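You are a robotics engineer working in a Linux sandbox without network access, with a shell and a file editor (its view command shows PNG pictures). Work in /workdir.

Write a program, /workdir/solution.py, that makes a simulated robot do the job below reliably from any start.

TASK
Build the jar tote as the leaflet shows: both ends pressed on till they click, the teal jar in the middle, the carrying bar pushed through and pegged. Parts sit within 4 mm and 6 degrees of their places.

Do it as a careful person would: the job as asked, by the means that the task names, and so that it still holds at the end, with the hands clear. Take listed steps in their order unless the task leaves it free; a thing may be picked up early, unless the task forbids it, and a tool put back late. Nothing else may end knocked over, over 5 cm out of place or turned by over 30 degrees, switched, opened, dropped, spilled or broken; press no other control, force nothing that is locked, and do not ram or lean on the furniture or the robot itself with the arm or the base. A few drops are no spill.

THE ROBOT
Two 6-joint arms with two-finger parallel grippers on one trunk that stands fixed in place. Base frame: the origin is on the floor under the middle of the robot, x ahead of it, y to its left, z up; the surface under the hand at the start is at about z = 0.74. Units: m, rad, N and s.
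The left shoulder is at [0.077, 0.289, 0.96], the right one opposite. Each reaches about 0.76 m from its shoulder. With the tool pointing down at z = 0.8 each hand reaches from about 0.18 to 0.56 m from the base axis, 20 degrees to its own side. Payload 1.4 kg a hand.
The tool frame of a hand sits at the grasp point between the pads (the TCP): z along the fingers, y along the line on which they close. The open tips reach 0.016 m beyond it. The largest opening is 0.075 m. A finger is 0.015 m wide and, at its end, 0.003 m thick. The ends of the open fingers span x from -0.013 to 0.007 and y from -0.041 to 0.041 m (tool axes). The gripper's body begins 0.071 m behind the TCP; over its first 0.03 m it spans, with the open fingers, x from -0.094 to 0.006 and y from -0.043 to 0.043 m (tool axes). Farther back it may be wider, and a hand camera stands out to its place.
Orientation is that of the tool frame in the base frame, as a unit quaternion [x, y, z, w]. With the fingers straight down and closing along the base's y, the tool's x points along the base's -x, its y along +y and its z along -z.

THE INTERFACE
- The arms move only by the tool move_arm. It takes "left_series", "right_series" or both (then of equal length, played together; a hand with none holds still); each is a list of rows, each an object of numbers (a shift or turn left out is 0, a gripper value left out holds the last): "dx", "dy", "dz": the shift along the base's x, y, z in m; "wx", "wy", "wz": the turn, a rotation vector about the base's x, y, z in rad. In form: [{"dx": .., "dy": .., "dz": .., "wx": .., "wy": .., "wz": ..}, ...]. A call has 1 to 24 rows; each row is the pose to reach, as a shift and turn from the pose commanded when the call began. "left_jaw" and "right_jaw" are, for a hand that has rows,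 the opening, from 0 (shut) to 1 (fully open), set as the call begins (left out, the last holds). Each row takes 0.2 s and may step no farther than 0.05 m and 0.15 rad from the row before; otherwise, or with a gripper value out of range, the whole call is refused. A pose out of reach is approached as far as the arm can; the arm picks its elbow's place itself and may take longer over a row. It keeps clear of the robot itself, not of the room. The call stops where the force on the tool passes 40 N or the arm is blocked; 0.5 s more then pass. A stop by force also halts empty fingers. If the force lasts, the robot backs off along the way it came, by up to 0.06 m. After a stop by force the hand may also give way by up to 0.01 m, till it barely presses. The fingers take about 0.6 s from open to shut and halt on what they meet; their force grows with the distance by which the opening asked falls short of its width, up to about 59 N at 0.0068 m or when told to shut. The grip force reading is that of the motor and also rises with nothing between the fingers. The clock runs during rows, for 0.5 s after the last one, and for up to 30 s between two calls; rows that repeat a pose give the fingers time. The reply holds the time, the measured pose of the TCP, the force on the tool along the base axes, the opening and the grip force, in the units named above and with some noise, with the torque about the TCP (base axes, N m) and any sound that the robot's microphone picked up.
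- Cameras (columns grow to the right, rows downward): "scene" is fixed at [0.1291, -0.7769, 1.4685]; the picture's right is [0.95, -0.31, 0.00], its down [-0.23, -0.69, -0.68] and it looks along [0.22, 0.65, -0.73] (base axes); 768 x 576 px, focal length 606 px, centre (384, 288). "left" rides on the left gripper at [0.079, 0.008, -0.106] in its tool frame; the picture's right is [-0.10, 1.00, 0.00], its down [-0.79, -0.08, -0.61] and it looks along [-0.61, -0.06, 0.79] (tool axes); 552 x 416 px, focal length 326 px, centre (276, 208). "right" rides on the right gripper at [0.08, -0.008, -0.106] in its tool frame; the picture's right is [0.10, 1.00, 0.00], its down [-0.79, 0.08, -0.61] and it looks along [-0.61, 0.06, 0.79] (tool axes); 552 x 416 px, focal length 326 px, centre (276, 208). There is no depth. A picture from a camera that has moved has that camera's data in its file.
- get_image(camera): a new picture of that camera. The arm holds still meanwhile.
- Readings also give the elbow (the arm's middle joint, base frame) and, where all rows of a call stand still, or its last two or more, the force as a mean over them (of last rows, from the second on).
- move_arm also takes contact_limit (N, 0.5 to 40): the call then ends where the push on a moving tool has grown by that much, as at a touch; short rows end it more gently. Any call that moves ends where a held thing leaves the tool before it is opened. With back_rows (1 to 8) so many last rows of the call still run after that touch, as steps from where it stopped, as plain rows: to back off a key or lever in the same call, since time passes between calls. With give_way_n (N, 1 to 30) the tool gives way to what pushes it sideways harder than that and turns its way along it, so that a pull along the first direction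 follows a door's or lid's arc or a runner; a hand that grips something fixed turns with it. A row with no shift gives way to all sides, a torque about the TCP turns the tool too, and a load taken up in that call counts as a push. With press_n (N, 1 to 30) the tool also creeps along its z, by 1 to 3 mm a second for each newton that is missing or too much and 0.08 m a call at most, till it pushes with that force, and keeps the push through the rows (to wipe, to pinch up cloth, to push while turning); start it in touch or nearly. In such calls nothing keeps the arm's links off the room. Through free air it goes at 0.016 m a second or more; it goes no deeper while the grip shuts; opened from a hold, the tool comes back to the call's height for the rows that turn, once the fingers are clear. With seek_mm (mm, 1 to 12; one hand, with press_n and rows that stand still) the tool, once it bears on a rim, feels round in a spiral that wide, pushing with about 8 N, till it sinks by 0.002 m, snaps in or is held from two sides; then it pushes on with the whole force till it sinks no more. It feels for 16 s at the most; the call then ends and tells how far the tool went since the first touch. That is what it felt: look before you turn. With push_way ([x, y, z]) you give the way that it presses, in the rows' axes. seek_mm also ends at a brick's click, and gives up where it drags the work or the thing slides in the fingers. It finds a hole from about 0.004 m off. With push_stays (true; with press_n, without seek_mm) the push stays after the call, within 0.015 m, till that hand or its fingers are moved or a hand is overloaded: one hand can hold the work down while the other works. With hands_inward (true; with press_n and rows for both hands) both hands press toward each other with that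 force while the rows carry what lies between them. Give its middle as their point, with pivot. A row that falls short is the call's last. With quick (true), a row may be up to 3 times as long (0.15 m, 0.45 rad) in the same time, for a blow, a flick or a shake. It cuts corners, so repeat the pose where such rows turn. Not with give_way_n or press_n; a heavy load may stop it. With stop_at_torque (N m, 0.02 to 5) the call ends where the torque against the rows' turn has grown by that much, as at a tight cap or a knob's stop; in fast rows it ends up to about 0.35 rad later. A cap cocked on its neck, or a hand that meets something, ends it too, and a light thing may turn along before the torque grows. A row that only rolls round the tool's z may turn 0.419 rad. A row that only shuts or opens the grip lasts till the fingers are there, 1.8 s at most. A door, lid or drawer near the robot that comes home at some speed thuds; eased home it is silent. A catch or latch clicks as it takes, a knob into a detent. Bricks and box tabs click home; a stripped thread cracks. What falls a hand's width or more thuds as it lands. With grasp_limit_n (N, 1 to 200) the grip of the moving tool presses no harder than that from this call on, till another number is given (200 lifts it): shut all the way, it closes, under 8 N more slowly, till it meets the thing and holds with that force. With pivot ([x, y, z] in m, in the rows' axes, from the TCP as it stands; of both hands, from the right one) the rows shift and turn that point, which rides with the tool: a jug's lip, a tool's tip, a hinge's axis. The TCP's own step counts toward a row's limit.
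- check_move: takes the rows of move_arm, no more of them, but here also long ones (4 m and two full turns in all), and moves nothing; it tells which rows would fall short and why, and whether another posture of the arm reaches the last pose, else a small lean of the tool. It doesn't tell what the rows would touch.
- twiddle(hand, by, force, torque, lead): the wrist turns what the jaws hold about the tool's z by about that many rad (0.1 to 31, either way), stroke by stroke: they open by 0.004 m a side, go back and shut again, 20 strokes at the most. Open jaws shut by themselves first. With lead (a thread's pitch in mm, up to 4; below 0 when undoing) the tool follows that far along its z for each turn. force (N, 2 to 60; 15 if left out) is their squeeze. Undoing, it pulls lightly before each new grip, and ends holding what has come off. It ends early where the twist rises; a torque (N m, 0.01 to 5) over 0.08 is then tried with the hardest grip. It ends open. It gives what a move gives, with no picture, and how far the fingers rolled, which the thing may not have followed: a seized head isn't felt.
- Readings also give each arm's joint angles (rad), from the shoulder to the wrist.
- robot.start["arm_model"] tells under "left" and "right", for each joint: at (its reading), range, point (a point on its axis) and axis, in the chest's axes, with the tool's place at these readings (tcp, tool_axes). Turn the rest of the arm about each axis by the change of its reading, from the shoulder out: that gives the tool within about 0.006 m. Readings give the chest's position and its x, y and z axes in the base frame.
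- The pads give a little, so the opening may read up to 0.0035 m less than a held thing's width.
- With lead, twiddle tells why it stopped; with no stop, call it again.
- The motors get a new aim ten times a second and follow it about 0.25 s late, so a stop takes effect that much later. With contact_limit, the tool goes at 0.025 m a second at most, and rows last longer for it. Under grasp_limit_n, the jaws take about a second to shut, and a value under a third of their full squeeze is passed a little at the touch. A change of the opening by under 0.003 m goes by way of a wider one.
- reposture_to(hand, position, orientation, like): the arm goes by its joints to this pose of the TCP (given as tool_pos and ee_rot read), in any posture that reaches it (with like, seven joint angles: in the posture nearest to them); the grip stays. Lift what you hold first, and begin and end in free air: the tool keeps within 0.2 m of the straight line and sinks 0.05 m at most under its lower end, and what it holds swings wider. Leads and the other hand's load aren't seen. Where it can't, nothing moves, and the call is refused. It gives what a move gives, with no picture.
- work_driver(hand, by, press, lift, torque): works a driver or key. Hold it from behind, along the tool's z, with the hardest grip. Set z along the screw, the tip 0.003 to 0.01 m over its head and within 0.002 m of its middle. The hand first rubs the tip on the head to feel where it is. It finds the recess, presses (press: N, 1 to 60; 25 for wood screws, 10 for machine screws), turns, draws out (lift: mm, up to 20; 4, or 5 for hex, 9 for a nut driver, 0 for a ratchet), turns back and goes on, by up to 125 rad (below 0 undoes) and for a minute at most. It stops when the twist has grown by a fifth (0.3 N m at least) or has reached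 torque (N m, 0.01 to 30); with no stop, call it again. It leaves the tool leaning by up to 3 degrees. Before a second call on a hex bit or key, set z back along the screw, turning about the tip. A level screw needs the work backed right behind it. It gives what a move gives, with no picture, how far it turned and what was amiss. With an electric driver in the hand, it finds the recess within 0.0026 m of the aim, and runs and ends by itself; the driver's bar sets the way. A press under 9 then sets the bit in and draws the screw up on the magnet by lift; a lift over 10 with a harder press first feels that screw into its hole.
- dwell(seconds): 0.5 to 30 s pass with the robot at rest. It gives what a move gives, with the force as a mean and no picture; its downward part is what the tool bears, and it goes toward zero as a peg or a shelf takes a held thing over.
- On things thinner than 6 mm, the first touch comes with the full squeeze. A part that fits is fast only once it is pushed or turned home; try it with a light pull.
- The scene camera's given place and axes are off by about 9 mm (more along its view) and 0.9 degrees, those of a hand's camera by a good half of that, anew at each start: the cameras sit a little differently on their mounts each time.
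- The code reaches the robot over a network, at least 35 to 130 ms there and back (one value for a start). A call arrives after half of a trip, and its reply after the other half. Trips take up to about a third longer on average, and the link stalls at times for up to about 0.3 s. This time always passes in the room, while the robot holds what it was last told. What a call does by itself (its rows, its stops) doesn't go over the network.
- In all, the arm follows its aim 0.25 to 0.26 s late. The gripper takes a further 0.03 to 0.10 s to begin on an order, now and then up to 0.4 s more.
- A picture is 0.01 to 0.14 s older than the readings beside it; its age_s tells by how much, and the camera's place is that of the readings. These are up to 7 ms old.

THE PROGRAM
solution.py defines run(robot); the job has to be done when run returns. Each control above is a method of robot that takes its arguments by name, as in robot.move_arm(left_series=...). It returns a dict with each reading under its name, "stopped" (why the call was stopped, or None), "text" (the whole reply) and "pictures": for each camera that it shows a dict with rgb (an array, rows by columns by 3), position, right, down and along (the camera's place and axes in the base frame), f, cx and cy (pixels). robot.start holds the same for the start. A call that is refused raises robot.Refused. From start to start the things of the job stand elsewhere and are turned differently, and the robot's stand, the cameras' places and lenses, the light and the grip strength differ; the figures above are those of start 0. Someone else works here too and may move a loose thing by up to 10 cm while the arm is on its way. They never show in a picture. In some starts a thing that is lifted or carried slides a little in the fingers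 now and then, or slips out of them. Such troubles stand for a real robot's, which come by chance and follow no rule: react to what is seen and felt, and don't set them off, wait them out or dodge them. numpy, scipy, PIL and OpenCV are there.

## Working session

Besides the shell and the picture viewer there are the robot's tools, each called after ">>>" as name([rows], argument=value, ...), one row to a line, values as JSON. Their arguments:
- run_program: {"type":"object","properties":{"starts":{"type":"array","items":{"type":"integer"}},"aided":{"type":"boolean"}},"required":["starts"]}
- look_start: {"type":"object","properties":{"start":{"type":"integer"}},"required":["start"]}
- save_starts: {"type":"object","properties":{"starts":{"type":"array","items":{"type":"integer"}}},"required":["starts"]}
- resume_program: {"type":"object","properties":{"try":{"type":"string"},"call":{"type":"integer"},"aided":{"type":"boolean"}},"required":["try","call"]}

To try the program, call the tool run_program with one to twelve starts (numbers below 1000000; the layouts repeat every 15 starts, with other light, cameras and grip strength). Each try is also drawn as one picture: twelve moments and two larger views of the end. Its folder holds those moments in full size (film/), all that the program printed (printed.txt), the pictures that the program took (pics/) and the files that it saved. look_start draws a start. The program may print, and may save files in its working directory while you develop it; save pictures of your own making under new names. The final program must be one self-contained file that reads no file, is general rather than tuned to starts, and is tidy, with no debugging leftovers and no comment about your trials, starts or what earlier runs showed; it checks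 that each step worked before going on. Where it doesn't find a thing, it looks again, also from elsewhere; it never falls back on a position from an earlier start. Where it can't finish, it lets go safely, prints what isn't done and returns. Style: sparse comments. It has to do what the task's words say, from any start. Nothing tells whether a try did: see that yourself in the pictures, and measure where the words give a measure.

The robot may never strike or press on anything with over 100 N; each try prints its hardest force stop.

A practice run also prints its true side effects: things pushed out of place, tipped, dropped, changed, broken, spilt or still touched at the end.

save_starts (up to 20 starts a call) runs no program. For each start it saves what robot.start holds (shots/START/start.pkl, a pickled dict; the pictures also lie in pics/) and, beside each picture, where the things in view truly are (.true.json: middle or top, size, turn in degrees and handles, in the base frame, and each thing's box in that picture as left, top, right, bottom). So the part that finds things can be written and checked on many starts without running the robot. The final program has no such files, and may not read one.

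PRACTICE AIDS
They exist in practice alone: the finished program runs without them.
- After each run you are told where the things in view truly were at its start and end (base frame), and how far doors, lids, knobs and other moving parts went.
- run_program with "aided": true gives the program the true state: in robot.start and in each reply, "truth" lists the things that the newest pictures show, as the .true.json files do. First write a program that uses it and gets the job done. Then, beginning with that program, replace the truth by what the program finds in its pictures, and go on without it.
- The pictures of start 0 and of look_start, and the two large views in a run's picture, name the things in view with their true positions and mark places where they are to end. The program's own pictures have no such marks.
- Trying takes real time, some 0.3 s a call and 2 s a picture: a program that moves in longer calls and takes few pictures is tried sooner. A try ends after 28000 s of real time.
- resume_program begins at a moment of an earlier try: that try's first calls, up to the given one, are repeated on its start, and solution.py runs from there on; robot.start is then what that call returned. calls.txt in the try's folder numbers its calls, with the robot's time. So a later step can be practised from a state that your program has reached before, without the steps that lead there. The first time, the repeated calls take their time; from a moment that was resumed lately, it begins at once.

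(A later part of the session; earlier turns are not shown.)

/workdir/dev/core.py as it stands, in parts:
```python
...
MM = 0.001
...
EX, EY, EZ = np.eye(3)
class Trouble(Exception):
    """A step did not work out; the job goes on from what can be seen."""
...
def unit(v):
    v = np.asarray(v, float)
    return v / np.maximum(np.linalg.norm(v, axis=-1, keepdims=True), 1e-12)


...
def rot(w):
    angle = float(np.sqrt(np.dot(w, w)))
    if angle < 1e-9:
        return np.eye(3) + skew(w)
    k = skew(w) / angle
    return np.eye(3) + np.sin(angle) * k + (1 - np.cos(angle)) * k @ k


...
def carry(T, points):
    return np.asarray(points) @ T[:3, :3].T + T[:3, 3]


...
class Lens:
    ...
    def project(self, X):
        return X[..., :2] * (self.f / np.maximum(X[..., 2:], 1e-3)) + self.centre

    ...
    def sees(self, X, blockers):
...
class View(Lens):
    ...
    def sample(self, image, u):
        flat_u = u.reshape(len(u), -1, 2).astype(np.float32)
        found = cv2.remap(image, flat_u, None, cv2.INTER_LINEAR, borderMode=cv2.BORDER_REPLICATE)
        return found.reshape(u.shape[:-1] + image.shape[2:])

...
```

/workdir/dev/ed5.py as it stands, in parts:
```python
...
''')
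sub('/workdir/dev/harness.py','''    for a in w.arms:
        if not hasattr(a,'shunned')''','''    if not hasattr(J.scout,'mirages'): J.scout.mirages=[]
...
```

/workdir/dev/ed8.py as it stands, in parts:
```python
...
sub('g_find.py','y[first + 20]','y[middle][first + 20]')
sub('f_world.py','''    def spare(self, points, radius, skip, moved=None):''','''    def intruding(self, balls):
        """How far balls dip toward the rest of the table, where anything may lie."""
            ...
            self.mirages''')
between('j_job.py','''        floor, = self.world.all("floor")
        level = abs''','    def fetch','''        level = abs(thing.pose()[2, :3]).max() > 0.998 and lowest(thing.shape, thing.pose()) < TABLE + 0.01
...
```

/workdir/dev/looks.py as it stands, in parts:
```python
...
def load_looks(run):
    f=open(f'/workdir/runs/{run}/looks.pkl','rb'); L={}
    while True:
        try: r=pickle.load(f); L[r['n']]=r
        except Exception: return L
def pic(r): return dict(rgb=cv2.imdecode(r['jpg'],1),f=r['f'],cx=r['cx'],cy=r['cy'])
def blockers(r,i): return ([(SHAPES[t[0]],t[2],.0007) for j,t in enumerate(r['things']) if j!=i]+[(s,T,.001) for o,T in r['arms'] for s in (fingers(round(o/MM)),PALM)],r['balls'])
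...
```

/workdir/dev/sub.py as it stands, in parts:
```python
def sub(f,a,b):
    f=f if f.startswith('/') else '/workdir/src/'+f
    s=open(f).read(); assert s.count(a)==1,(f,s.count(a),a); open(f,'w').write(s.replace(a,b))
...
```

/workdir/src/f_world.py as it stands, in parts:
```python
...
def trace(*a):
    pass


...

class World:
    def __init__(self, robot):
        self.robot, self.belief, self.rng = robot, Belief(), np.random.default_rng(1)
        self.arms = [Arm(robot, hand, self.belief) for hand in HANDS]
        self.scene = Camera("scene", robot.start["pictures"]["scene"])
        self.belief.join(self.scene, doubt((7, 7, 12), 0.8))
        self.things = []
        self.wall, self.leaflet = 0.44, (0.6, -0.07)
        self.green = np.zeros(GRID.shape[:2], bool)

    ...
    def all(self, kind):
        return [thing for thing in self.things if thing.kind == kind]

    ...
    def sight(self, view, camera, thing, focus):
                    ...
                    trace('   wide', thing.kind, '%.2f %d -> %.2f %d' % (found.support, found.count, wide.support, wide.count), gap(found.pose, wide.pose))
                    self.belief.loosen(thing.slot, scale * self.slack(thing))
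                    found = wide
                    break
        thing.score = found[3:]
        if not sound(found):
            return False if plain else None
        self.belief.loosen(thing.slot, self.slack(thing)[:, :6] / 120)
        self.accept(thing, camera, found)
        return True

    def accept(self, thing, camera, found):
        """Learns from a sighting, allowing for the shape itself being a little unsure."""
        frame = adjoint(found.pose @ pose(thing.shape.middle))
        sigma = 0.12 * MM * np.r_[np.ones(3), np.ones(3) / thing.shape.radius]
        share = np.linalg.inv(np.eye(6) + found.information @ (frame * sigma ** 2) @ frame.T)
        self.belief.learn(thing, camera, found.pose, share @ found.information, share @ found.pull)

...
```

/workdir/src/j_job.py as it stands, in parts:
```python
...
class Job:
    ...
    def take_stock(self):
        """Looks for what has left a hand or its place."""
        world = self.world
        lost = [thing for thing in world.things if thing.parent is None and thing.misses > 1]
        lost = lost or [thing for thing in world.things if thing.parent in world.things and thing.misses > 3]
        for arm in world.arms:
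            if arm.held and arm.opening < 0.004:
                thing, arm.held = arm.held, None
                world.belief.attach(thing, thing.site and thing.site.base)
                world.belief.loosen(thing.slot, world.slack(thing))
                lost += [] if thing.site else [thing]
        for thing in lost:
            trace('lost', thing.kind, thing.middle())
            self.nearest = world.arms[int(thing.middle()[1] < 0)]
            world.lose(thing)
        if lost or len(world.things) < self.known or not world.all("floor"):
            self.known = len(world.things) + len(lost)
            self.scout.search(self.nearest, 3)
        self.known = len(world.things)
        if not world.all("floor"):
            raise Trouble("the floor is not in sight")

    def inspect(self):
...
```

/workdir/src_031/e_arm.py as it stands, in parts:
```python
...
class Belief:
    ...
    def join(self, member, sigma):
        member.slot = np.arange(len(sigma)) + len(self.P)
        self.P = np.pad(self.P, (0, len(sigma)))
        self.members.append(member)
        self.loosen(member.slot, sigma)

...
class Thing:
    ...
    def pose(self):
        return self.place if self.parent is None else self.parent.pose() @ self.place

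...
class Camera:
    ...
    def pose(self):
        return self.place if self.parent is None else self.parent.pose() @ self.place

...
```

```bash
cd /workdir; cat src/e_arm.py; cat dev/build.py dev/footer.py dev/x_main.py dev/harness.py
```

```text
# ---------------------------------------------------------------- what is believed, and how surely

def doubt(shift, turn):
    """Six standard deviations from millimetres and degrees."""
    return np.r_[np.broadcast_to(shift, 3) * MM, np.broadcast_to(turn, 3) * DEG]


def pose_of(member):
    """None stands for the table, whose frame is the base frame."""
    return np.eye(4) if member is None else member.pose()


class Belief:
    """One Kalman filter over the errors of both arms, their cameras and all things."""

    def __init__(self):
        self.P = np.zeros((0, 0))
        self.members = []

    def join(self, member, sigma):
        member.slot = np.arange(len(sigma)) + len(self.P)
        self.P = np.pad(self.P, (0, len(sigma)))
        self.members.append(member)
        self.loosen(member.slot, sigma)

    def leave(self, member):
        self.members.remove(member)
        self.P = np.delete(np.delete(self.P, member.slot, 0), member.slot, 1)
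        for each in self.members:
            each.slot = each.slot - len(member.slot) * (each.slot > member.slot[0])

    def loosen(self, slot, sigma, keep=1.0):
        self.P[slot] *= keep
        self.P[:, slot] *= keep
        root = np.diag(sigma) if np.ndim(sigma) == 1 else sigma
        self.P[np.ix_(slot, slot)] += root @ root.T

    def sway(self, member):
        """How the errors twist a member about the base origin."""
        H = np.zeros((6, len(self.P)))
        while member is not None:
            H[:, member.slot] += member.sway()
            member = member.parent
        return H

    def between(self, member, other):
        """How the errors twist a member as the other one has it."""
        return adjoint(inv(pose_of(other))) @ (self.sway(member) - self.sway(other))

    def spread(self, member, other):
        H = self.between(member, other)
        return H @ self.P @ H.T

    def learn(self, member, other, seen, information, pull=0):
        """Takes in that the member lies at the pose seen from the other, or off it as pull says."""
        total = np.zeros(len(self.P))
        for _ in range(3):
            H = self.between(member, other)
            miss = unscrew(seen @ inv(member.pose()) @ pose_of(other))
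            gain = self.P @ H.T @ np.linalg.inv(np.eye(6) + information @ H @ self.P @ H.T)
            step = gain @ (information @ (miss + H @ total) + pull) - total
            total += step
            for each in self.members:
                each.correct(step[each.slot])
            if abs(step).max() < 0.004:
                break
        self.P -= gain @ information @ H @ self.P
        self.P = (self.P + self.P.T) / 2

    def attach(self, thing, parent):
        twist, T = self.sway(thing) - self.sway(parent), thing.pose()
        thing.parent, thing.place = parent, inv(pose_of(parent)) @ T
        self.restate(thing.slot, np.linalg.solve(thing.sway(), twist))

    def restate(self, slot, rows):
        change = np.eye(len(self.P))
        change[slot] = rows
        self.P = change @ self.P @ change.T


class Thing:
    """A body whose place is given in its parent: the table (None), a hand or another thing."""

    def __init__(self, kind, shape, place, parent=None):
        self.kind, self.shape, self.place, self.parent = kind, shape, place, parent
        self.hits = self.misses = 0
        self.site, self.askew = None, False

    def pose(self):
        return self.place if self.parent is None else self.parent.pose() @ self.place

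    def middle(self):
        return carry(self.pose(), self.shape.middle)

    def sway(self):
        frame = pose(carry(self.place, self.shape.middle))
        return adjoint(frame if self.parent is None else self.parent.pose() @ frame)

    def correct(self, step):
        if step.any():
            self.place = shifted(turned(self.place, step[3:], carry(self.place, self.shape.middle)), step[:3])


class Camera:
    def __init__(self, name, picture, arm=None):
        self.name, self.parent, self.lens = name, arm, Lens(picture)
        self.given = self.place = camera_pose(picture) if arm is None else inv(arm.chain.first) @ camera_pose(picture)
        self.table = table_tone(picture)

    def pose(self):
        return self.place if self.parent is None else self.parent.pose() @ self.place

    def sway(self):
        return adjoint(self.pose())

    def correct(self, step):
        self.place = self.place @ screw(step)


# ---------------------------------------------------------------- the arms

ROW = ("dx", "dy", "dz", "wx", "wy", "wz")
WIDEST = 0.075
STIFFNESS = np.array([80, 80, 80, 10, 10, 10])
TRAIL = np.array([5, 3, 4.5, 5.5, 5.5, 5.5]) * 0.001
TRAIL_BY_WEIGHT = np.array([0, 1.2, 1, 3.5, 10, 0]) * 0.001
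PLAY = 0.003
FINEST = 0.0008
ARM_BALLS = 16
STRAY = 0.002
# About how far each joint moves the hand, in metres a radian.
LEVERS = np.array([0.4, 0.4, 0.35, 0.22, 0.2, 0.15])


class Arm:
    """Moves in true joint angles, which differ from the readings by errors that the belief learns."""

    def __init__(self, robot, hand, belief):
        self.robot, self.hand, self.belief = robot, hand, belief
        self.chain = Chain(robot.start, hand)
        self.parent = self.held = None
        self.reply, self.heard = robot.start, ""
        self.opening = robot.start[hand + "_grip_width"]
        self.read = self.aim = self.chain.solve(self.chain.first)
        self.side, self.shunned = np.zeros(6), []
        self.rest = np.array([0 if hand == "left" else -0.8, -0.35, 0.45, -0.5, 0, 0])
        # Rows: joint offsets, sag under weight, play in the gears, the unexplained rest, base and tool offsets.
        self.errors = np.zeros((6, 6))
        self.errors[0] = np.array([0, 0.4, -0.3, 0, 0, 0]) * DEG
        self.errors[1] = np.array([0, 0.06, 0.03, 0.3, 0.5, 0]) * DEG
        self.errors[2] = np.array([-2.5, 0, 0, -0.5, -1, -1]) * 0.001
        self.errors[4, 4], self.now = -DEG, None
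        self.errors[4, [0, 2]] = gap(self.pose(), self.chain.first)[[0, 2]] + MM
        belief.join(self, np.r_[np.array([0.4, 0.5, 0.5, 2.2, 1.3, 2.2, 0, 0.08, 0.12, 0.3, 0.5, 0.3]) * DEG,
                                np.array([1, 0.5, 0.5, 1.5, 1.5, 2]) * 0.001, np.full(6, STRAY),
                                doubt((2, 2.5, 1.5), (0.2, 0.4, 0.3)), doubt((0.7, 0.3, 1.5), 0.2)])
        # The readings are zeroed so that the tool starts near its read place, whatever the joints' offsets.
        drift = (adjoint(pose(-self.chain.first[:3, 3])) @ belief.sway(self))[[0, 2]]
        drift[:, self.slot[24:27]] *= -1
        belief.restate(self.slot[[24, 26]], -drift)
        self.camera = Camera(hand, robot.start["pictures"][hand], self)
        belief.join(self.camera, doubt((4, 5, 6), 0.4))
        # For each joint, how far the command lies off the reading: on average, and more while it moves.
        self.trail = np.c_[np.zeros(6), TRAIL]
        self.trail_doubt = np.tile(np.diag([0.005, 0.002]) ** 2, (6, 1, 1))
        self.correct(np.zeros(36))

    def correct(self, step):
        self.errors = self.errors + step.reshape(6, 6)
        self.now = None

    def factors(self, read, side):
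        return np.stack(np.broadcast_arrays(1, self.chain.weight(read), side, 1), -2)

    def state(self):
        if self.now is None:
            factors = self.factors(self.read, self.side)
            q = self.read + (factors * self.errors[:4]).sum(0)
            self.now = q, self.tool(q), factors
        return self.now

    def joints(self):
        return self.state()[0]

    def pose(self):
        return self.state()[1]

    def base(self):
        foot = pose(self.chain.points[0])
        return foot @ screw(self.errors[4]) @ inv(foot)

    def tool(self, q):
        return self.base() @ self.chain.tool(q) @ screw(self.errors[5])

    def solve(self, T):
        return self.chain.solve(inv(self.base()) @ T @ screw(-self.errors[5]))

    def room(self, q):
        """How far, in rad, the joints stay from their limits and the elbow from straight."""
        read = q - self.errors[0]
        fore = self.chain.points[3] - self.chain.points[2]
        bend = q[..., 2] + np.arctan2(fore[0], fore[2])
        room = np.minimum(np.minimum(read - self.chain.low, self.chain.high - read).min(-1), (bend - 0.2) / 2)
        return np.nan_to_num(np.minimum(room, 1.4 - abs(q[..., 4])), nan=-1)

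    def sway(self):
        q, T, factors = self.state()
        twists = adjoint(self.base()) @ self.chain.twists(q)
        return np.hstack([twists * row for row in factors] + [adjoint(pose(self.chain.points[0])), adjoint(T)])

    def balls(self, q, opening):
        """Balls that fill the arm and then the hand, at each of the joint angles q."""
        frames, p = self.base() @ self.chain.links(q), self.chain.points
        hand = hand_balls(round(opening / MM))
        parts = [(frames[:, 1], np.linspace(p[1], p[2], 6), 0.052),
                 (frames[:, 2], np.linspace(p[2] + 0.055 * EZ, p[3], 6), 0.038),
                 (frames[:, 3], p[4] + np.array([(0.05, 0, 0.01), (0.07, 0, 0.01), (0, 0, 0), (0, 0, 0.045)]), 0.037),
                 (frames[:, 5] @ self.chain.home @ screw(self.errors[5]), hand[:, :3], hand[:, 3])]
        found = []
        for T, centres, radius in parts:
            centres = centres @ T[:, :3, :3].transpose(0, 2, 1) + T[:, None, :3, 3]
            found.append(np.dstack([centres, np.broadcast_to(radius, centres.shape[:2])]))
        return np.concatenate(found, 1)

    def note(self, T):
        read = self.chain.solve(T)
        if np.isnan(read).any():
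            return
        change = read - self.read
        keep = np.exp(-norm(change) / 0.5)
        self.belief.loosen(self.slot[18:24], np.full(6, STRAY * np.sqrt(1 - keep ** 2)), keep)
        self.errors[3] *= keep
        self.side = np.clip(self.side + change / PLAY, -1, 1)
        self.read, self.now = read, None

    def send(self, rows, jaw=None, **options):
        options[self.hand + "_series"] = [dict(zip(ROW, map(float, row))) for row in rows]
        if jaw is not None:
            options[self.hand + "_jaw"] = float(np.clip(jaw / WIDEST, 0, 1))
        try:
            self.reply = self.robot.move_arm(**options)
        except self.robot.Refused as refusal:
            raise Trouble(f"the {self.hand} arm refused a move: {refusal}") from None
        self.opening = self.reply[self.hand + "_grip_width"]
        self.heard += str(self.reply.get("heard") or "")
        self.note(pose(self.reply[self.hand + "_tool_pos"],
                       Rotation.from_quat(self.reply[self.hand + "_ee_rot"]).as_matrix()))

    def grip(self, opening, **options):
        self.send(np.zeros((5, 6)), opening, **options)

    def leading(self, goals, ways):
        """The command that brings the joints to these readings when they come the given ways."""
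        return goals + self.trail[:, 0] + (self.trail[:, 1] + TRAIL_BY_WEIGHT * abs(self.chain.weight(goals))) * ways

    def halt(self, path):
        """The robot has cut a move short. Where it met a fixed thing, that posture is shunned from now on."""
        self.aim = self.read if self.reply["stopped"] else self.leading(self.read, self.side)
        self.trail_doubt[:, 0, 0] += 0.01 ** 2
        if "robot's body" in self.reply["text"] or "was blocked" in self.reply["text"]:
            ahead = path[norm(path - self.joints()).argmin():][:3][-1]
            self.shunned.append(self.joints() + 0.1 * unit(ahead - self.joints()))
        raise Trouble(f"the {self.hand} arm was stopped: {self.reply['stopped'] or 'out of reach'}")

    def drive(self, path, push=None, free=True, jaw=None):
        """Follows true joint angles, one set a row, leading each joint by what its friction takes.

        push holds for each row a force and torque, about the base origin, that the tool is to exert.
        """
        if np.isnan(path).any():
            raise Trouble(f"out of the {self.hand} arm's reach")
        steps = np.diff(path, axis=0, prepend=self.joints()[None])
        ways = np.array(list(itertools.accumulate(steps / FINEST, lambda a, b: np.clip(a + b, -1, 1),
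                                                  initial=np.zeros(6)))[1:])
        sides = np.where(abs(ways) > 0.9, ways, self.side)
        goals = path - (self.factors(path - self.errors[0], sides) * self.errors[:4]).sum(-2)
        aims = self.leading(goals, ways)
        if push is not None:
            aims += np.einsum("nij,ni->nj", self.chain.twists(path), push) / STIFFNESS
        aims = np.r_[self.aim[None], aims]
        tools = self.chain.tool(aims)
        rows = [max(norm(step[:3]) / 0.042, norm(step[3:]) / 0.13) for step in map(gap, tools, tools[1:])]
        rows[0] = max(rows[0], abs(aims[1] - aims[0]).sum() / 0.07)
        aims = np.concatenate([np.linspace(a, b, int(count) + 2)[1:] for a, b, count in zip(aims, aims[1:], rows)])
        for first in range(0, len(aims), 20):
            chunk, origin = aims[first:first + 20], self.chain.tool(self.aim)
            self.send([gap(origin, T) for T in self.chain.tool(chunk)], jaw)
            self.aim = chunk[-1]
            if self.reply["stopped"] or "out of reach" in self.reply["text"]:
                self.halt(path)
        self.side, self.now = np.where(abs(ways[-1]) > 0.9, sides[-1], self.side), None
        self.trail_doubt[:, 0, 0] += 0.001 ** 2 + (0.002 * min(norm(steps).sum(), 1)) ** 2
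        if free:
            terms = np.c_[np.ones(6), ways[-1]] * (abs(ways[-1]) > 0.9)[:, None]
            miss = np.clip(goals[-1] - self.read, -0.04, 0.04)
            lever = np.einsum("jab,jb->ja", self.trail_doubt, terms)
            gain = lever / ((lever * terms).sum(1, keepdims=True) + 0.004 ** 2)
            self.trail += gain * miss[:, None]
            self.trail_doubt -= gain[:, :, None] * lever[:, None]

    def line(self, start, goal, pace=0.03, last=0.002):
        """Joint angles along a straight joint move, eased at both ends; pace is in metres a row."""
        step = gap(self.tool(start), self.tool(goal))
        length = max(norm(step[:3]), 0.3 * norm(step[3:]), 0.35 * abs(goal - start).max(), 1e-6)
        marks, stride = [length], last
        while marks[-1] > stride:
            marks.append(marks[-1] - stride)
            stride = min(1.7 * stride, pace, max(marks[-1] / 2, min(0.012, pace)))
        return start + np.outer(marks[::-1], goal - start) / length

    def follow(self, way, jaw=None):
        legs = [self.line(a, b, last=0.008) for a, b in zip(way[:-2], way[1:-1])] + [self.line(*way[-2:])]
        self.drive(np.concatenate(legs), jaw=jaw)

    def straight(self, start, goal, pace=0.01, last=0.001):
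        """Joint angles along a straight move of the tool."""
        first, second = self.solve(start), self.solve(goal)
        if np.isnan([first, second]).any():
            raise Trouble(f"out of the {self.hand} arm's reach")
        shares = (self.line(first, second, pace, last) - first) @ (second - first) / max(norm(second - first) ** 2, 1e-18)
        return self.solve(np.array([stepped(start, share * gap(start, goal)) for share in shares]))
import glob,sys
def text(upto='z'):
    return "\n".join(open(f).read().rstrip('\n')+"\n\n" for f in sorted(glob.glob('/workdir/src/*.py')) if f.split('/')[-1][0]<=upto).replace('\n\n\n\n','\n\n\n').rstrip('\n')+'\n'
if __name__=='__main__':
    t=text()
    open('/workdir/dev/core.py','w').write(t)
    for f in sys.argv[1:]: t+='\n\n'+open(f).read()
    open('/workdir/solution.py','w').write(t)
    print(t.count('\n'),'lines')
def run(robot):
    job = Job(robot)
    job.work()
    undone = job.undone()
    print("Not done: " + ", ".join(undone) if undone else "The tote is built.")
import sys; sys.path.insert(0,'/workdir/dev')
import harness
from harness import *
import resource,traceback
PLAN={105:('slat','peg'),107:('end','jar'),110:('teal jar','bar'),113:('slat','jar'),118:('peg','bar'),112:('end','slat')}
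def run(robot):
    bot,J=begin(robot); st=int(os.getcwd().split('start')[-1])
    if J is None:
        J=Job(bot); J.drops=list(PLAN.get(st,())); J.prepare(); w=J.world; say('lacking',J.scout.lacking(),w.wall,w.leaflet); checkpoint(J,w)
    w=J.world; troubles=0
    def drop(t):
        if t.kind in getattr(J,'drops',()) and (t.kind not in ('slat','jar','end') or sum(x.site is not None for x in w.all(t.kind))>=st%2+(t.kind=='slat')): J.drops.remove(t.kind); return True
    harness.DROP=drop
    for n in range(STEPS):
        try:
            if J.advance(): break
        except Trouble as e:
            say('TROUBLE',e); J.setbacks+=1; troubles+=1
            if troubles>=LIMIT: break
        except Exception: say('CRASH',traceback.format_exc()); break
        checkpoint(J,w,n)
    for arm in w.arms:
        try: J.withdraw(arm)
        except Trouble as e: say('TROUBLE',e)
    say('UNDONE',J.undone(),'troubles',troubles,'MB',resource.getrusage(0).ru_maxrss//1000)
LIMIT=8; STEPS=70
"development wrapper: counts calls, logs looks, writes checkpoints"
import core,pickle,time,os,numpy as np
from core import *
np.set_printoptions(precision=2,suppress=True,linewidth=200)
U6=np.repeat([MM,DEG],3)
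class Bot:
    def __init__(s,r): s.r=r; s.start=r.start; s.Refused=r.Refused; s.n=0; s.last=r.start; s.t=r.start.get('time',0)
    def __getstate__(s): return dict(n=s.n)
    def __setstate__(s,d): s.__dict__.update(d)
    def __getattr__(s,name):
        if name.startswith('_'): raise AttributeError(name)
        def call(**a):
            r=getattr(s.r,name)(**a); s.n+=1; s.last=r; s.t=r.get('time',s.t)
            if name!='get_image':
                extra=[l for l in r.get('text','').split('\n') if l.split(':')[0] not in r and l.strip() and 'joints allow' not in l]
                new={k:r[k] for k in r if not k.startswith(('left','right','chest')) and k not in ('time','stopped','text','truth','pictures')}
                if r.get('stopped') or extra or new: say('   >>',r.get('stopped') or '',r.get('heard') or new,extra or '')
            return r
        return call
B=None; LOG=None
def say(*a):
    out=[]
    for x in a:
        if isinstance(x,np.ndarray) and x.shape==(6,): x=np.round(x/U6,1)
        if isinstance(x,float): x='%.4g'%x
        out.append(str(x))
    if out[0] in ('TROUBLE','UNDONE','CRASH'): print(B.n,*[o[:90] if out[0]!='CRASH' else o for o in out],flush=True)
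    with open('live.txt','a') as f: print('[%d t%.0f c%.0f]'%(B.n,B.t,time.process_time()),*out,file=f)
core.trace=say
_check=World.check
def check(w,view,camera,things,focus=()):
    e0=inv(camera.pose()); before={t:e0@t.pose() for t in w.things}; m={t:t.misses for t in w.things}
    seen=_check(w,view,camera,things,focus); e=camera.pose()
    p=B.last['pictures'][camera.name]
    pickle.dump(dict(n=B.n,cam=camera.name,jpg=cv2.imencode('.png',p['rgb'],[cv2.IMWRITE_PNG_COMPRESSION,1])[1],f=p['f'],cx=p['cx'],cy=p['cy'],eye=e,truth=B.last.get('truth'),
        things=[(t.kind,before.get(t),inv(e)@t.pose(),'+' if t in seen else '-' if t.misses>m[t] else '?' if t in things else ' ',t in focus) for t in w.things],
        arms=[(a.opening,inv(e)@a.pose()) for a in w.arms],balls=w.robot_parts(camera,e)[1]),LOG); LOG.flush()
    if focus and len(focus)<5: say('look',camera.name,' '.join(t.kind[:3]+('+' if t in seen else '-' if t.misses>m[t] else '?')+'*'*(t in focus)+('%.2f/%.1f/%d'%t.score if getattr(t,'score',None) else '') for t in things if t in focus or getattr(t,'score',None)))
    for t in things: t.score=None
    return seen
World.check=check
_drive=Arm.drive
def drive(a,path,push=None,free=True,jaw=None):
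    r0=a.read.copy(); aim0=a.aim.copy(); q0=a.joints().copy(); tr=a.trail.copy(); ok=_drive(a,path,push,free,jaw)
    with open('drives.pkl','ab') as f: pickle.dump(dict(n=B.n,h=a.hand,q0=q0,r0=r0,aim0=aim0,path=path,push=push,free=free,ok=ok,aim=a.aim,read=a.read,q=a.joints(),held=a.held and a.held.kind,trail=tr,F=a.reply[a.hand+'_force']),f)
    return ok
Arm.drive=drive
DROP=None
_go=World.go
def go(w,arm,goal,jaw=None):
    if arm.held and DROP and DROP(arm.held):
        way=w.route(arm,goal,arm.opening)
        if way is not None:
            path=np.concatenate([arm.line(a,b,last=0.008) for a,b in zip(way[:-1],way[1:])]); k=int(np.random.default_rng(B.n).integers(3,min(len(path),26)))
            arm.drive(path[:k]); say('DROP',arm.held.kind,k,len(path),arm.held.middle()); arm.grip(arm.opening+.012); arm.grip(0); raise Trouble('dev drop')
    return _go(w,arm,goal,jaw)
World.go=go
def truth_of(kind):
    key={'slat':'slat','end':'tote end','bar':'bar','jar':'jar','teal jar':'jar','peg':'turned'}.get(kind,kind)
    return [t for t in B.last.get('truth') or [] if key in t['name']]
def begin(robot):
    "returns the saved state when resumed"
    global B,LOG
    LOG=open('looks.pkl','wb')
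    if robot.start.get('time',1)>0:
        bot,state=pickle.load(open(open('/workdir/dev/resume.txt').read().strip(),'rb')); n=bot.n; bot.__init__(robot); bot.n=n; B=bot; mend(state)
        return B,state
    B=Bot(robot); return B,None
class P(pickle.Pickler):
    def reducer_override(s,o):
        if isinstance(o,Shape):
            for k,v in SHAPES.items():
                if v is o: return shape_of,(k,)
        return NotImplemented
def shape_of(k): return SHAPES[k]
def checkpoint(state,w,label=''):
    for a in w.arms: a.reply={k:v for k,v in a.reply.items() if k!='pictures'}
    with open('ck%d.pkl'%B.n,'wb') as f: P(f).dump((B,state))
    say('== checkpoint',label)
def mend(J):
    w=J.world; J.prepared=True
    if not hasattr(w,'green'): w.green=J.scout.green
    if not hasattr(J.scout,'mirages'): J.scout.mirages=[]
    for t in w.things:
        if not hasattr(t,'askew'): t.askew=False
    for a in w.arms:
        if not hasattr(a,'shunned'): a.shunned=[]
def load(run,n):
    J=pickle.load(open('/workdir/runs/%s/ck%d.pkl'%(run,n),'rb'))[1]; mend(J); return J
```

```bash
cd /workdir; cat src/d_view.py; cat dev/sub.py dev/env.sh
```

```text
# ---------------------------------------------------------------- pictures

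# Log colours are mixed into a magenta-green tone, a blue-orange tone and a brightness.
TONES = np.array([[1, -1.75, 0.75], [-0.75, -0.25, 1], [0, 1, 0]], np.float32)
# Each paint's tones against the table's, then how far they stray.
PAINTS = np.array([(0, 0, -0.1, 0.07, 0.09, 1.6), (0.37, -0.35, -0.6, 0.11, 0.22, 1.0),
                   (0.2, -0.43, -0.1, 0.09, 0.22, 1.1), (0.22, -0.03, 0.4, 0.12, 0.2, 0.9),
                   (0.24, 0, -0.1, 0.1, 0.17, 0.9), (-0.35, 0.45, -0.4, 0.2, 0.25, 1.2),
                   (0.26, 0.08, -0.9, 0.1, 0.17, 0.8)], np.float32)
# Being too dark counts less against a paint than being too bright.
SHADOW = 0.6
GRID = np.dstack(np.meshgrid(np.arange(0.2, 0.9, 0.01), np.arange(-0.7, 0.75, 0.01), TABLE))


def likeness(tones, paint):
    miss = (tones - PAINTS[paint, :3]) / PAINTS[paint, 3:]
    shade = np.maximum(miss[..., 2], -SHADOW * miss[..., 2])
    return 1 / (1 + (miss[..., 0] ** 2 + miss[..., 1] ** 2 + shade ** 2) ** 3)


def camera_pose(picture):
    axes = np.c_[picture["right"], picture["down"], picture["along"]]
    return pose(picture["position"], Rotation.from_matrix(axes).as_matrix())


class Lens:
    """Sees shapes, given in the camera's frame, past the solids and balls that stand in the way."""

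    def __init__(self, picture):
        self.f = picture["f"]
        self.centre = np.array([picture["cx"], picture["cy"]]) - 0.5
        self.size = np.array(picture["rgb"].shape[1::-1])

    def project(self, X):
        return X[..., :2] * (self.f / np.maximum(X[..., 2:], 1e-3)) + self.centre

    def rays(self, u):
        return np.c_[(u - self.centre) / self.f, np.ones(len(u))]

    def frames(self, X, border=4):
        u = self.project(X)
        return (X[..., 2] > 0.03) & (u > border).all(-1) & (u < self.size - 1 - border).all(-1)

    def sees(self, X, blockers):
        solids, balls = blockers
        seen = self.frames(X)
        for shape, T, grow in solids:
            if seen.any():
                back = inv(T)
                seen[seen] = ~shape.hides(back[:3, 3], carry(back, X[seen]), grow)
        if len(balls) and seen.any():
            depth = norm(X[seen])[:, None]
            along = np.clip(X[seen] / depth @ balls[:, :3].T, 0, depth)
            closest = along ** 2 - 2 * along * (X[seen] / depth @ balls[:, :3].T) + norm(balls[:, :3]) ** 2
            seen[seen] = (closest > balls[:, 3] ** 2).all(1)
        return seen

    def outline(self, shape, T, blockers, spacing=3.0):
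        """Points along the visible edges, with the way that leads outward in the picture."""
        sight = inv(T)[:3, 3] - shape.start
        left, right = (sight * shape.left).sum(1) > 0, (sight * shape.right).sum(1) > 0
        a, d = carry(T, shape.start), shape.step @ T[:3, :3].T
        shown = ((left != right) | (shape.sharp & left)) & self.frames(a + d / 2, -30)
        length = np.minimum(norm(self.project(a + d) - self.project(a)), 80) * shown
        count = np.diff(np.floor(np.cumsum(np.r_[0, length]) / spacing)).astype(int)
        edge = np.repeat(np.arange(len(count)), count)
        share = (np.arange(len(edge)) - np.repeat(np.cumsum(count) - count, count) + 0.5) / count[edge]
        points = shape.start[edge] + share[:, None] * shape.step[edge]
        seen = self.sees(carry(T, points), (blockers[0] + [(shape, T, -0.3 * MM)], blockers[1]))
        edge, points = edge[seen], points[seen]
        across, rim, bevel = unit(np.cross(a[edge], d[edge])), (left != right)[edge], shape.bevel[edge]
        outward = shape.left[edge] + shape.right[edge]
        across *= np.where((across @ T[:3, :3] * outward).sum(1) < 0, -1, 1)[:, None]
        bulge = np.where(rim[:, None], across @ T[:3, :3], unit(outward))
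        points += bevel[:, None] * (bulge - outward)
        return Outline(points, unit(across[:, :2]), shape.paint[edge], rim, shape.group[edge], bevel)

    def whole(self, shape, T):
        """How many rim points a shape would have with nothing in the way and no frame."""
        sight = inv(T)[:3, 3] - shape.start
        rim = ((sight * shape.left).sum(1) > 0) != ((sight * shape.right).sum(1) > 0)
        rim[rim] = ~shape.hides(inv(T)[:3, 3], (shape.start + shape.step / 2)[rim], -0.3 * MM)
        ends = self.project(carry(T, np.array([shape.start, shape.start + shape.step])[:, rim]))
        return norm(ends[1] - ends[0]).sum() / 3 + 1

    def slopes(self, outline, T):
        """How far each point moves along its normal, in pixels, for a twist of the shape."""
        X = carry(T, outline.points)
        way = np.c_[outline.normal, -(outline.normal * X[:, :2]).sum(1) / X[:, 2]] * self.f / X[:, 2:]
        return np.c_[way, np.cross(X, way)]

    def trust(self, outline, T):
        """One over each point's variance; the points of one edge share part of their error."""
        vague = 0.08 * MM + outline.bevel * np.where(outline.rim, 0.05, 0.5)
        shared = np.hypot(0.15, vague * self.f / carry(T, outline.points)[:, 2])
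        crowd = np.bincount(outline.group)[outline.group]
        return np.where(outline.rim, 1, 0.4) / (0.4 ** 2 + crowd * shared ** 2)

    def evidence(self, outline, T, shares, misses=0):
        """The information on the shape's twist, and the pull on it. Light and blur may swell the whole rim a little."""
        slopes, trust = np.c_[self.slopes(outline, T), outline.rim], self.trust(outline, T)
        information, pull = slopes.T * (trust * shares) @ slopes, slopes.T @ (trust * misses)
        swell = np.hypot(0.25, 0.05 * MM * self.f / carry(T, outline.points)[:, 2].mean())
        lever = information[:6, 6] / (information[6, 6] + swell ** -2)
        return information[:6, :6] - np.outer(lever, information[6, :6]), pull[:6] - lever * pull[6]


Outline = namedtuple("Outline", "points normal paint rim group bevel")
Sighting = namedtuple("Sighting", "pose information pull support colour count", defaults=(0, 0, 0, 0, 0))


def tones_of(rgb):
    return cv2.transform(cv2.log(rgb + 8), TONES)


def table_tone(picture):
    """The tones of the table, which is the greenest wide thing in the middle of the work area."""
    lens, X = Lens(picture), carry(inv(camera_pose(picture)), GRID[35:105, 4:36])
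    columns, rows = lens.project(X[lens.frames(X)]).astype(int).T
    tones = tones_of(cv2.blur(picture["rgb"].astype(np.float32), (3, 3)))[rows, columns]
    return np.median(tones[tones[:, 0] < np.percentile(tones[:, 0], 15) + 0.07], 0)


class View(Lens):
    def __init__(self, picture, table):
        super().__init__(picture)
        self.rgb = cv2.GaussianBlur(picture["rgb"].astype(np.float32), (0, 0), 0.6)
        self.tones = tones_of(self.rgb) - table
        sample = self.tones[::4, ::4].reshape(-1, 3)
        green = (abs(sample) < (0.07, 0.12, 1)).all(1)
        if green.mean() > 0.1:
            self.tones -= np.clip(np.median(sample[green], 0), (-0.03, -0.03, -0.3), (0.03, 0.03, 0.3))
        self.covered = np.zeros(self.size[::-1], np.uint8)
        self.maps = {}

    def sample(self, image, u):
        flat_u = u.reshape(len(u), -1, 2).astype(np.float32)
        found = cv2.remap(image, flat_u, None, cv2.INTER_LINEAR, borderMode=cv2.BORDER_REPLICATE)
        return found.reshape(u.shape[:-1] + image.shape[2:])

    def silhouette(self, solids, balls=np.zeros((0, 4))):
        mask = np.zeros(self.size[::-1], np.uint8)
        for shape, T, _ in solids:
            for points, _ in shape.lumps:
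                X = carry(T, points)
                if X[:, 2].min() > 0.015:
                    cv2.fillConvexPoly(mask, cv2.convexHull(self.project(X).astype(np.int32)), 1)
        for ball in balls[balls[:, 2] > 1.2 * balls[:, 3]]:
            radius = self.f * ball[3] * norm(ball[:3]) / ball[2] ** 2
            cv2.circle(mask, tuple(int(c) for c in self.project(ball[:3])), int(radius), 1, -1)
        return cv2.dilate(mask, np.ones((5, 5)))

    def paint_map(self, paint, blur):
        """Half-size map of a paint; what the robot covers, and the frame, count as undecided."""
        if (paint, blur) not in self.maps:
            if blur:
                found = cv2.GaussianBlur(self.paint_map(paint, 0), (0, 0), blur / 2)
            else:
                found = np.where(self.covered[::2, ::2], np.float32(0.3), likeness(self.tones[::2, ::2], paint))
            found[[0, -1]] = found[:, [0, -1]] = 0.3
            self.maps[paint, blur] = found
        return self.maps[paint, blur]

    def painted(self, u, paints, blur):
        """How well each pixel place shows the paint of its column."""
        shown = np.zeros(u.shape[:2], np.float32)
        for paint in np.unique(paints):
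            shown[:, paints == paint] = self.sample(self.paint_map(paint, blur), u[:, paints == paint] / 2)
        return shown

    def faces(self, shape, T, blockers, most=250):
        X = carry(T, shape.dots)
        front = np.nonzero((shape.normals @ T[:3, :3].T * X).sum(1) < -0.2 * norm(X))[0]
        front = front[self.frames(X[front])][:most]
        return front[self.sees(X[front], (blockers[0] + [(shape, T, -0.3 * MM)], blockers[1]))]

    def search(self, shape, T, spread, blockers, rng):
        """The pose within the spread that best fills the shape with its paints and no more."""
        root = np.linalg.cholesky(spread + 1e-12 * np.eye(6))
        mean, scatter, first = np.zeros(6), 1.5 * np.eye(6), T
        for blur, tries in ((8, 600), (8, 250), (4, 200), (4, 200), (2, 150), (2, 150), (1, 150)):
            if blur != 1 and tries != 250:
                outline, faces = self.outline(shape, T, blockers, 5), self.faces(shape, T, blockers, 60)
                rim = rng.permutation(np.nonzero(outline.rim)[0])[:90]
                if len(rim) < 6 or len(faces) < 3:
                    return T
                X = carry(first, np.r_[outline.points[rim], shape.dots[faces]])
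                normal, paints = outline.normal[rim], outline.paint[rim]
            draws = mean + rng.standard_normal((tries, 6)) @ np.linalg.cholesky(scatter).T
            v, w = np.hsplit(draws @ root.T, 2)
            u = self.project(X @ Rotation.from_rotvec(w).as_matrix().transpose(0, 2, 1)
                             + (v + np.cross(w, v) / 2)[:, None])
            edge, off = u[:, :len(rim)], (1 + 0.6 * blur) * normal
            score = (self.painted(u[:, len(rim):], shape.dot_paint[faces], blur).mean(1) - 0.002 * (draws ** 2).sum(1)
                     + (self.painted(edge - off, paints, blur) - 1.5 * self.painted(edge + off, paints, blur)).mean(1))
            best = draws[np.argsort(-score)[:16]]
            mean, scatter = best[:6].mean(0), 1.3 * np.cov(best.T) + 0.15 * scatter
            T = screw(root @ mean) @ first
        return T

    def edges(self, u, outline, reach):
        """The three likeliest edges along each point's normal: their offsets and weights."""
        offsets = np.arange(-reach - 2, reach + 2.1, 0.5)
        line = u[:, None] + offsets[:, None] * outline.normal[:, None]
        aside = outline.normal[:, None, ::-1] * (1, -1)
        profile = sum(self.sample(self.rgb, line + k * aside) for k in (-1, 0, 1)) / 3
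        slope = norm(profile[:, 5:-3] - profile[:, 3:-5])
        contrast = slope / (profile[:, 4:-4].mean(2) + 40)
        alike = likeness(self.sample(self.tones, line), outline.paint[:, None])
        inner, outer = alike[:, :-8], alike[:, 8:]
        fitting = np.where(outline.rim[:, None], inner * (1 - 0.5 * outer), inner * outer)
        weight = np.clip((contrast - 0.015) / 0.06, 0, 1) * (0.25 + 0.75 * fitting)
        before, peak, after = slope[:, :-2], slope[:, 1:-1], slope[:, 2:]
        weight = weight[:, 1:-1] * (peak > before) * (peak >= after)
        exact = offsets[5:-5] + 0.25 * (before - after) / np.minimum(before - 2 * peak + after, -1e-6)
        best = np.argsort(-weight, 1)[:, :3]
        return np.take_along_axis(exact, best, 1), np.take_along_axis(weight, best, 1)

    def align(self, shape, T, expected, spread, blockers):
        """Lays the shape's edges on the picture's, starting from T."""
        for reach, widths in ((5, (2.5, 2, 1.5, 1.2, 1)), (2.5, (0.9, 0.7, 0.7, 0.6))):
            outline = self.outline(shape, T, blockers)
            if outline.rim.sum() < 8:
                return Sighting(T)
            u = self.project(carry(T, outline.points))
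            offsets, weights = self.edges(u, outline, reach)
            for width in widths:
                misses = offsets - ((self.project(carry(T, outline.points)) - u) * outline.normal).sum(1)[:, None]
                odds = weights * np.exp(-0.5 * (misses / width) ** 2)
                share = odds / (odds.sum(1, keepdims=True) + 0.12)
                information, pull = self.evidence(outline, T, share.sum(1), (share * misses).sum(1))
                step = np.linalg.solve(np.eye(6) + spread @ information, spread @ pull - unscrew(T @ inv(expected)))
                T = screw(step) @ T
        faces = self.faces(shape, T, blockers)
        colour = 0.5
        if len(faces) > 5:
            paints = shape.dot_paint[faces]
            alike = likeness(self.sample(self.tones, self.project(carry(T, shape.dots[faces]))), paints)
            counts = np.bincount(paints)
            colour = np.exp(np.average(np.log((np.bincount(paints, alike) + 0.5) / (counts + 1)), weights=counts ** 0.5))
        support = share.sum(1)[outline.rim].mean() / 0.85
        return Sighting(T, information, pull - information @ step, support, colour, outline.rim.sum())

    def find(self, shape, expected, spread, blockers, rng, within=None):
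        """The best fit within the spread; within says that it is known to so many pixels."""
        outline = self.outline(shape, expected, blockers, 8)
        if outline.rim.sum() < 4:
            return Sighting(expected)
        slopes = self.slopes(outline, expected)
        squares = slopes.T @ slopes / len(slopes)
        scope = spread if within is None else np.linalg.solve(np.eye(6) + spread @ squares / within ** 2, spread)
        found = self.align(shape, expected, expected, spread, blockers)
        if np.trace(squares @ scope) > 2 ** 2:
            start = self.search(shape, expected, (scope + scope.T) / 2, blockers, rng)
            other = self.align(shape, start, expected, spread, blockers)
            if other.support + other.colour > found.support + found.colour and other.count > 0.5 * found.count:
                found = other
        return found

    def guesses(self, shape, rest, eye, seeds, rng):
        """Places on the table, best first, where a shape lying at rest would show as the seed pixels do."""
        dots, normals = carry(rest, shape.dots[:60]), shape.normals[:60] @ rest[:3, :3].T
        up = normals[:, 2] > -0.5
        dots, normals, paints = dots[up], normals[up], shape.dot_paint[:60][up]
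        corners = carry(rest, shape.corners)
        low, high = corners.min(0), corners.max(0)
        shares = np.linspace(low, high, 6)
        halo = np.array([(x, y, 0, -1) for x, y in itertools.product(shares[:, 0], low[1:2])]
                        + [(x, high[1], 0, 1) for x in shares[:, 0]]
                        + [(x, y, way, 0) for x, way in ((low[0], -1), (high[0], 1)) for y in shares[1::3, 1]])
        outward = halo[:, 2:] @ (1, 1j)
        halo = halo[:, :2] @ (1, 1j) + 0.006 * outward
        back, overhead = inv(eye), eye[0, 3] + 1j * eye[1, 3]

        def pixels(xy, z):
            return self.project(carry(back, np.dstack([xy.real, xy.imag, np.broadcast_to(TABLE + z, xy.shape)])))

        def rate(at, yaw, blur):
            turn = np.exp(1j * yaw)[:, None]
            xy, ring = at[:, None] + turn * (dots[:, :2] @ (1, 1j)), at[:, None] + turn * halo
            facing = (((overhead - xy) * (turn * (normals[:, :2] @ (1, 1j))).conj()).real
                      + (eye[2, 3] - TABLE - dots[:, 2]) * normals[:, 2]) > 0.15 * abs(overhead - xy)
            behind = ((ring - overhead) * (turn * outward).conj()).real > 0
            inside = (self.painted(pixels(xy, dots[:, 2]), paints, blur) * facing).sum(1) / (facing.sum(1) + 0.1)
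            return inside * (0.4 + self.painted(pixels(ring, min(high[2], 0.06) * behind), np.full(len(halo), GREEN), blur).mean(1))

        main = np.bincount(paints[dots[:, 2] < 0.045]).argmax()
        odds = (self.paint_map(main, 2) ** 2 * seeds[::2, ::2]).ravel().astype(float)
        if odds.sum() < 4:
            return []
        count = 3000 if shape.radius > 0.05 else 1000
        rows, columns = np.divmod(rng.choice(len(odds), count, p=odds / odds.sum()), seeds[::2, ::2].shape[1])
        rays = self.rays(2.0 * np.c_[columns, rows]) @ eye[:3, :3].T
        dot, yaw = dots[rng.choice(np.nonzero(paints == main)[0], count)], rng.uniform(-np.pi, np.pi, count)
        at = (overhead + rays[:, :2] @ (1, 1j) * (TABLE + dot[:, 2] - eye[2, 3]) / rays[:, 2]
              - np.exp(1j * yaw) * (dot[:, :2] @ (1, 1j)))
        for blur, step in ((4, 0.1), (4, 0.06), (2, 0.04), (2, 0.02), (2, 0)):
            score, best = rate(at, yaw, blur), []
            while len(best) < 10 and score.max() > 0.12:
                best.append(score.argmax())
                score[abs(at - at[best[-1]]) + 0.3 * shape.radius * abs(wrap(yaw - yaw[best[-1]], np.pi)) < 0.025] = 0
            if not best or not step:
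                return [flat(at[i].real, at[i].imag, TABLE, yaw[i]) @ rest for i in best]
            jolt = rng.normal(size=(3, 50, len(best))) * step * (np.arange(50) > 0)[:, None]
            sizes = high - low + 0.04
            at = (at[best] + np.exp(1j * yaw[best]) * (jolt[0] * sizes[0] + 1j * jolt[1] * sizes[1])).ravel()
            yaw = (yaw[best] + jolt[2] * 0.08 / shape.radius).ravel()
def sub(f,a,b):
    f=f if f.startswith('/') else '/workdir/src/'+f
    s=open(f).read(); assert s.count(a)==1,(f,s.count(a),a); open(f,'w').write(s.replace(a,b))
def between(f,a,b,new):
    f=f if f.startswith('/') else '/workdir/src/'+f
    s=open(f).read(); assert s.count(a)==1,(f,s.count(a),a); i=s.index(a); j=s.index(b,i+1) if b else len(s); open(f,'w').write(s[:i]+new+s[j:])
export OMP_NUM_THREADS=1 OPENBLAS_NUM_THREADS=1 MALLOC_MMAP_THRESHOLD_=1000000000 MALLOC_TRIM_THRESHOLD_=2000000000
export PYTHONPATH=/workdir/dev:$PYTHONPATH
```

```bash
cd /workdir/dev; . ./env.sh; cat > ed9.py <<'EOF'
from sub import *
sub('e_arm.py',"        self.hits = self.misses = 0\n","        self.hits = self.misses = self.holes = 0\n")
sub('f_world.py',"""        self.accept(thing, camera, found)
        return True
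""","""        self.accept(thing, camera, found)
        if thing.kind == "bar" and thing.site is None:
            thing.holes = np.clip(thing.holes + holes_agree(view, found.pose, blockers), -4, 4)
        return True
""")
sub('f_world.py',"class World:\n",'''def holes_agree(view, T, blockers):
    """Votes on whether a bar's holes run as the pose T has them; its outline is the same a quarter turn on."""
    votes = 0
    for face, tip in itertools.product((EZ, -EZ, EY, -EY), (-EX, EX)):
        X = carry(T, np.outer(np.r_[108:124:4, 128:137] * MM, tip) + 0.0079 * face)
        pixels = -unit(X[-5]) @ T[:3, :3] @ face * 0.007 * view.f / X[-5, 2]
        if pixels > 3 and view.sees(X, blockers).all():
            shades = view.sample(view.tones, view.project(X))[:, 2]
            holed = abs(shades[4:] - np.median(shades[:4])).max() > 0.6
            votes += 1 if holed == bool(face[2]) else -1
    return votes


class World:
''')
sub('j_job.py',"""        if not world.all("floor"):
            raise Trouble("the floor is not in sight")
""","""        for bar in world.all("bar"):
            trace('holes', bar.holes, bar.pose()[2, :3])
            if bar.holes < 0 and bar.site is None:
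                bar.place, bar.holes = bar.place @ pose(R=rot(EX * np.pi / 2)), -bar.holes
        if not world.all("floor"):
            raise Trouble("the floor is not in sight")
""")
sub('/workdir/dev/harness.py',"        if not hasattr(t,'askew'): t.askew=False\n","        if not hasattr(t,'askew'): t.askew=False\n        if not hasattr(t,'holes'): t.holes=0\n")
EOF
python ed9.py; python build.py footer.py; cat > t_hole2.py <<'EOF'
from looks import *
np.set_printoptions(precision=2,suppress=True,linewidth=200)
import glob
for run in ('031_start2','031_start5','031_start9','030_start1','030_start6','030_start7','031_start105','031_start107'):
    L=load_looks(run); out=[]
    for n,r in L.items():
        for i,t in enumerate(r['things']):
            if t[0]=='bar' and t[3]=='+' and (r['eye']@t[2])[2,3]<0.85:
                v=View(pic(r),np.zeros(3)); bl=blockers(r,i)
                out.append((holes_agree(v,t[2],bl),holes_agree(v,t[2]@pose(R=rot(EX*np.pi/2)),bl)))
    print(run,' '.join('%d/%d'%o for o in out))
EOF
python t_hole2.py
```

```text
2553 lines
031_start2 1/-1 1/-1 1/-1 1/-1 1/-1 1/-1 1/-1 1/-1 1/-1 1/-1 1/-1 1/-1 1/-1 1/-1 1/-1 2/-2 0/0 0/0 0/0 0/0 0/0 0/0 2/-2 1/-1 1/-1 1/-1 2/-2 4/-4 0/0 2/-2 0/0 2/-2 2/-2 2/-2 1/-1 0/0 0/0
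031_start5 1/-1 1/-1 3/-3 1/-1 1/-1 -1/1 0/0 2/-2 0/0 2/-2 2/-2 2/-2 2/-2 2/-2 2/-2 2/-2 2/-2 2/-2 2/-2 1/-1 1/-1 1/-1 1/-1 1/-1 1/-1 2/-2 2/-2 2/-2 2/-2 0/0 1/-1 1/-1 1/-1 0/0 0/0 1/-1 2/-2 2/-2 2/-2 0/0 0/0 0/0 0/0 1/-1 1/-1 0/0 0/0
031_start9 1/-1 1/-1 2/-2 1/-1 1/-1 1/-1 1/-1 1/-1 1/-1 1/-1 2/-2 2/-2 1/-1 1/-1 1/-1 2/-2 0/0 1/-1 2/-2 2/-2 1/-1 1/-1 1/-1 1/-1 2/-2 1/-1 0/0 0/0 0/0 1/-1 1/-1 1/-1 1/-1 1/-1 1/-1 1/-1 0/0 0/0 0/0 0/0 0/0 0/0 0/0 0/0 0/0 0/0 0/0 4/-4 3/-3 4/-4 0/0 1/-1 1/-1 1/-1 2/-2 0/0 0/0 0/0 0/0 0/0 0/0 0/0 0/0
030_start1 1/-1 1/-1 1/-1 1/-1 1/-1 1/-1 0/0 1/-1 2/-2 2/-2 2/-2 2/-2 2/-2 2/-2 2/-2 2/-2 2/-2 2/-2 1/-1 1/-1 0/0 1/-1 1/-1 1/-1 2/-2 2/-2 1/-1 0/0 0/0 0/0 1/-1 1/-1 0/0 0/0 1/-1 1/-1 1/-1 0/0
030_start6 1/-1 2/-2 0/0 1/-1 1/-1 1/-1 1/-1 2/-2 0/0 0/0 0/0 0/0 0/0 0/0 0/0 2/-2 1/-1 0/0 0/0 0/0 0/0 0/0 2/-2 1/-1 0/0 0/0
030_start7 1/-1 1/-1 3/-3 3/-3 1/-1 1/-1 2/-2 2/-2 2/-2 0/0 2/-2 1/-1 0/0 0/0 1/-1 0/0 0/0 2/-2 2/-2 2/-2 3/-3 3/-3 2/-2 1/-1 0/0 0/0 0/0 0/0 2/-2 0/0 2/-2 0/0 0/0 1/-1 0/0 0/0 1/-1 0/0 0/0 0/0
031_start105 0/0 2/-2 1/-1 1/-1 1/-1 2/-2 1/-1 1/-1 1/-1 2/-2 2/-2 2/-2 0/0 0/0 0/0 1/-1 2/-2 0/0 1/-1 0/0 1/-1 0/0 0/0 0/0 1/-1 0/0 0/0
031_start107 1/-1 1/-1 2/-2 1/-1 1/-1 1/-1 0/0 1/-1 2/-2 2/-2 2/-2 0/0 2/-2 2/-2 2/-2 2/-2 2/-2 2/-2 2/-2 0/0 1/-1 2/-2 2/-2 0/0 0/0 1/-1 -1/1 1/-1 0/0 -1/1 0/0 1/-1 0/0 1/-1 0/0 1/-1 0/0 0/0 1/-1 1/-1 2/-2 0/0 1/-1 0/0 0/0
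```

```bash
cd /workdir/dev; . ./env.sh; python build.py; cp x_main.py ../solution.py; df -h /workdir | tail -1; du -sh /workdir/runs
```

```text
2546 lines
/dev/vda        252G  7.3G   74G   9% /
5.4G	/workdir/runs
```

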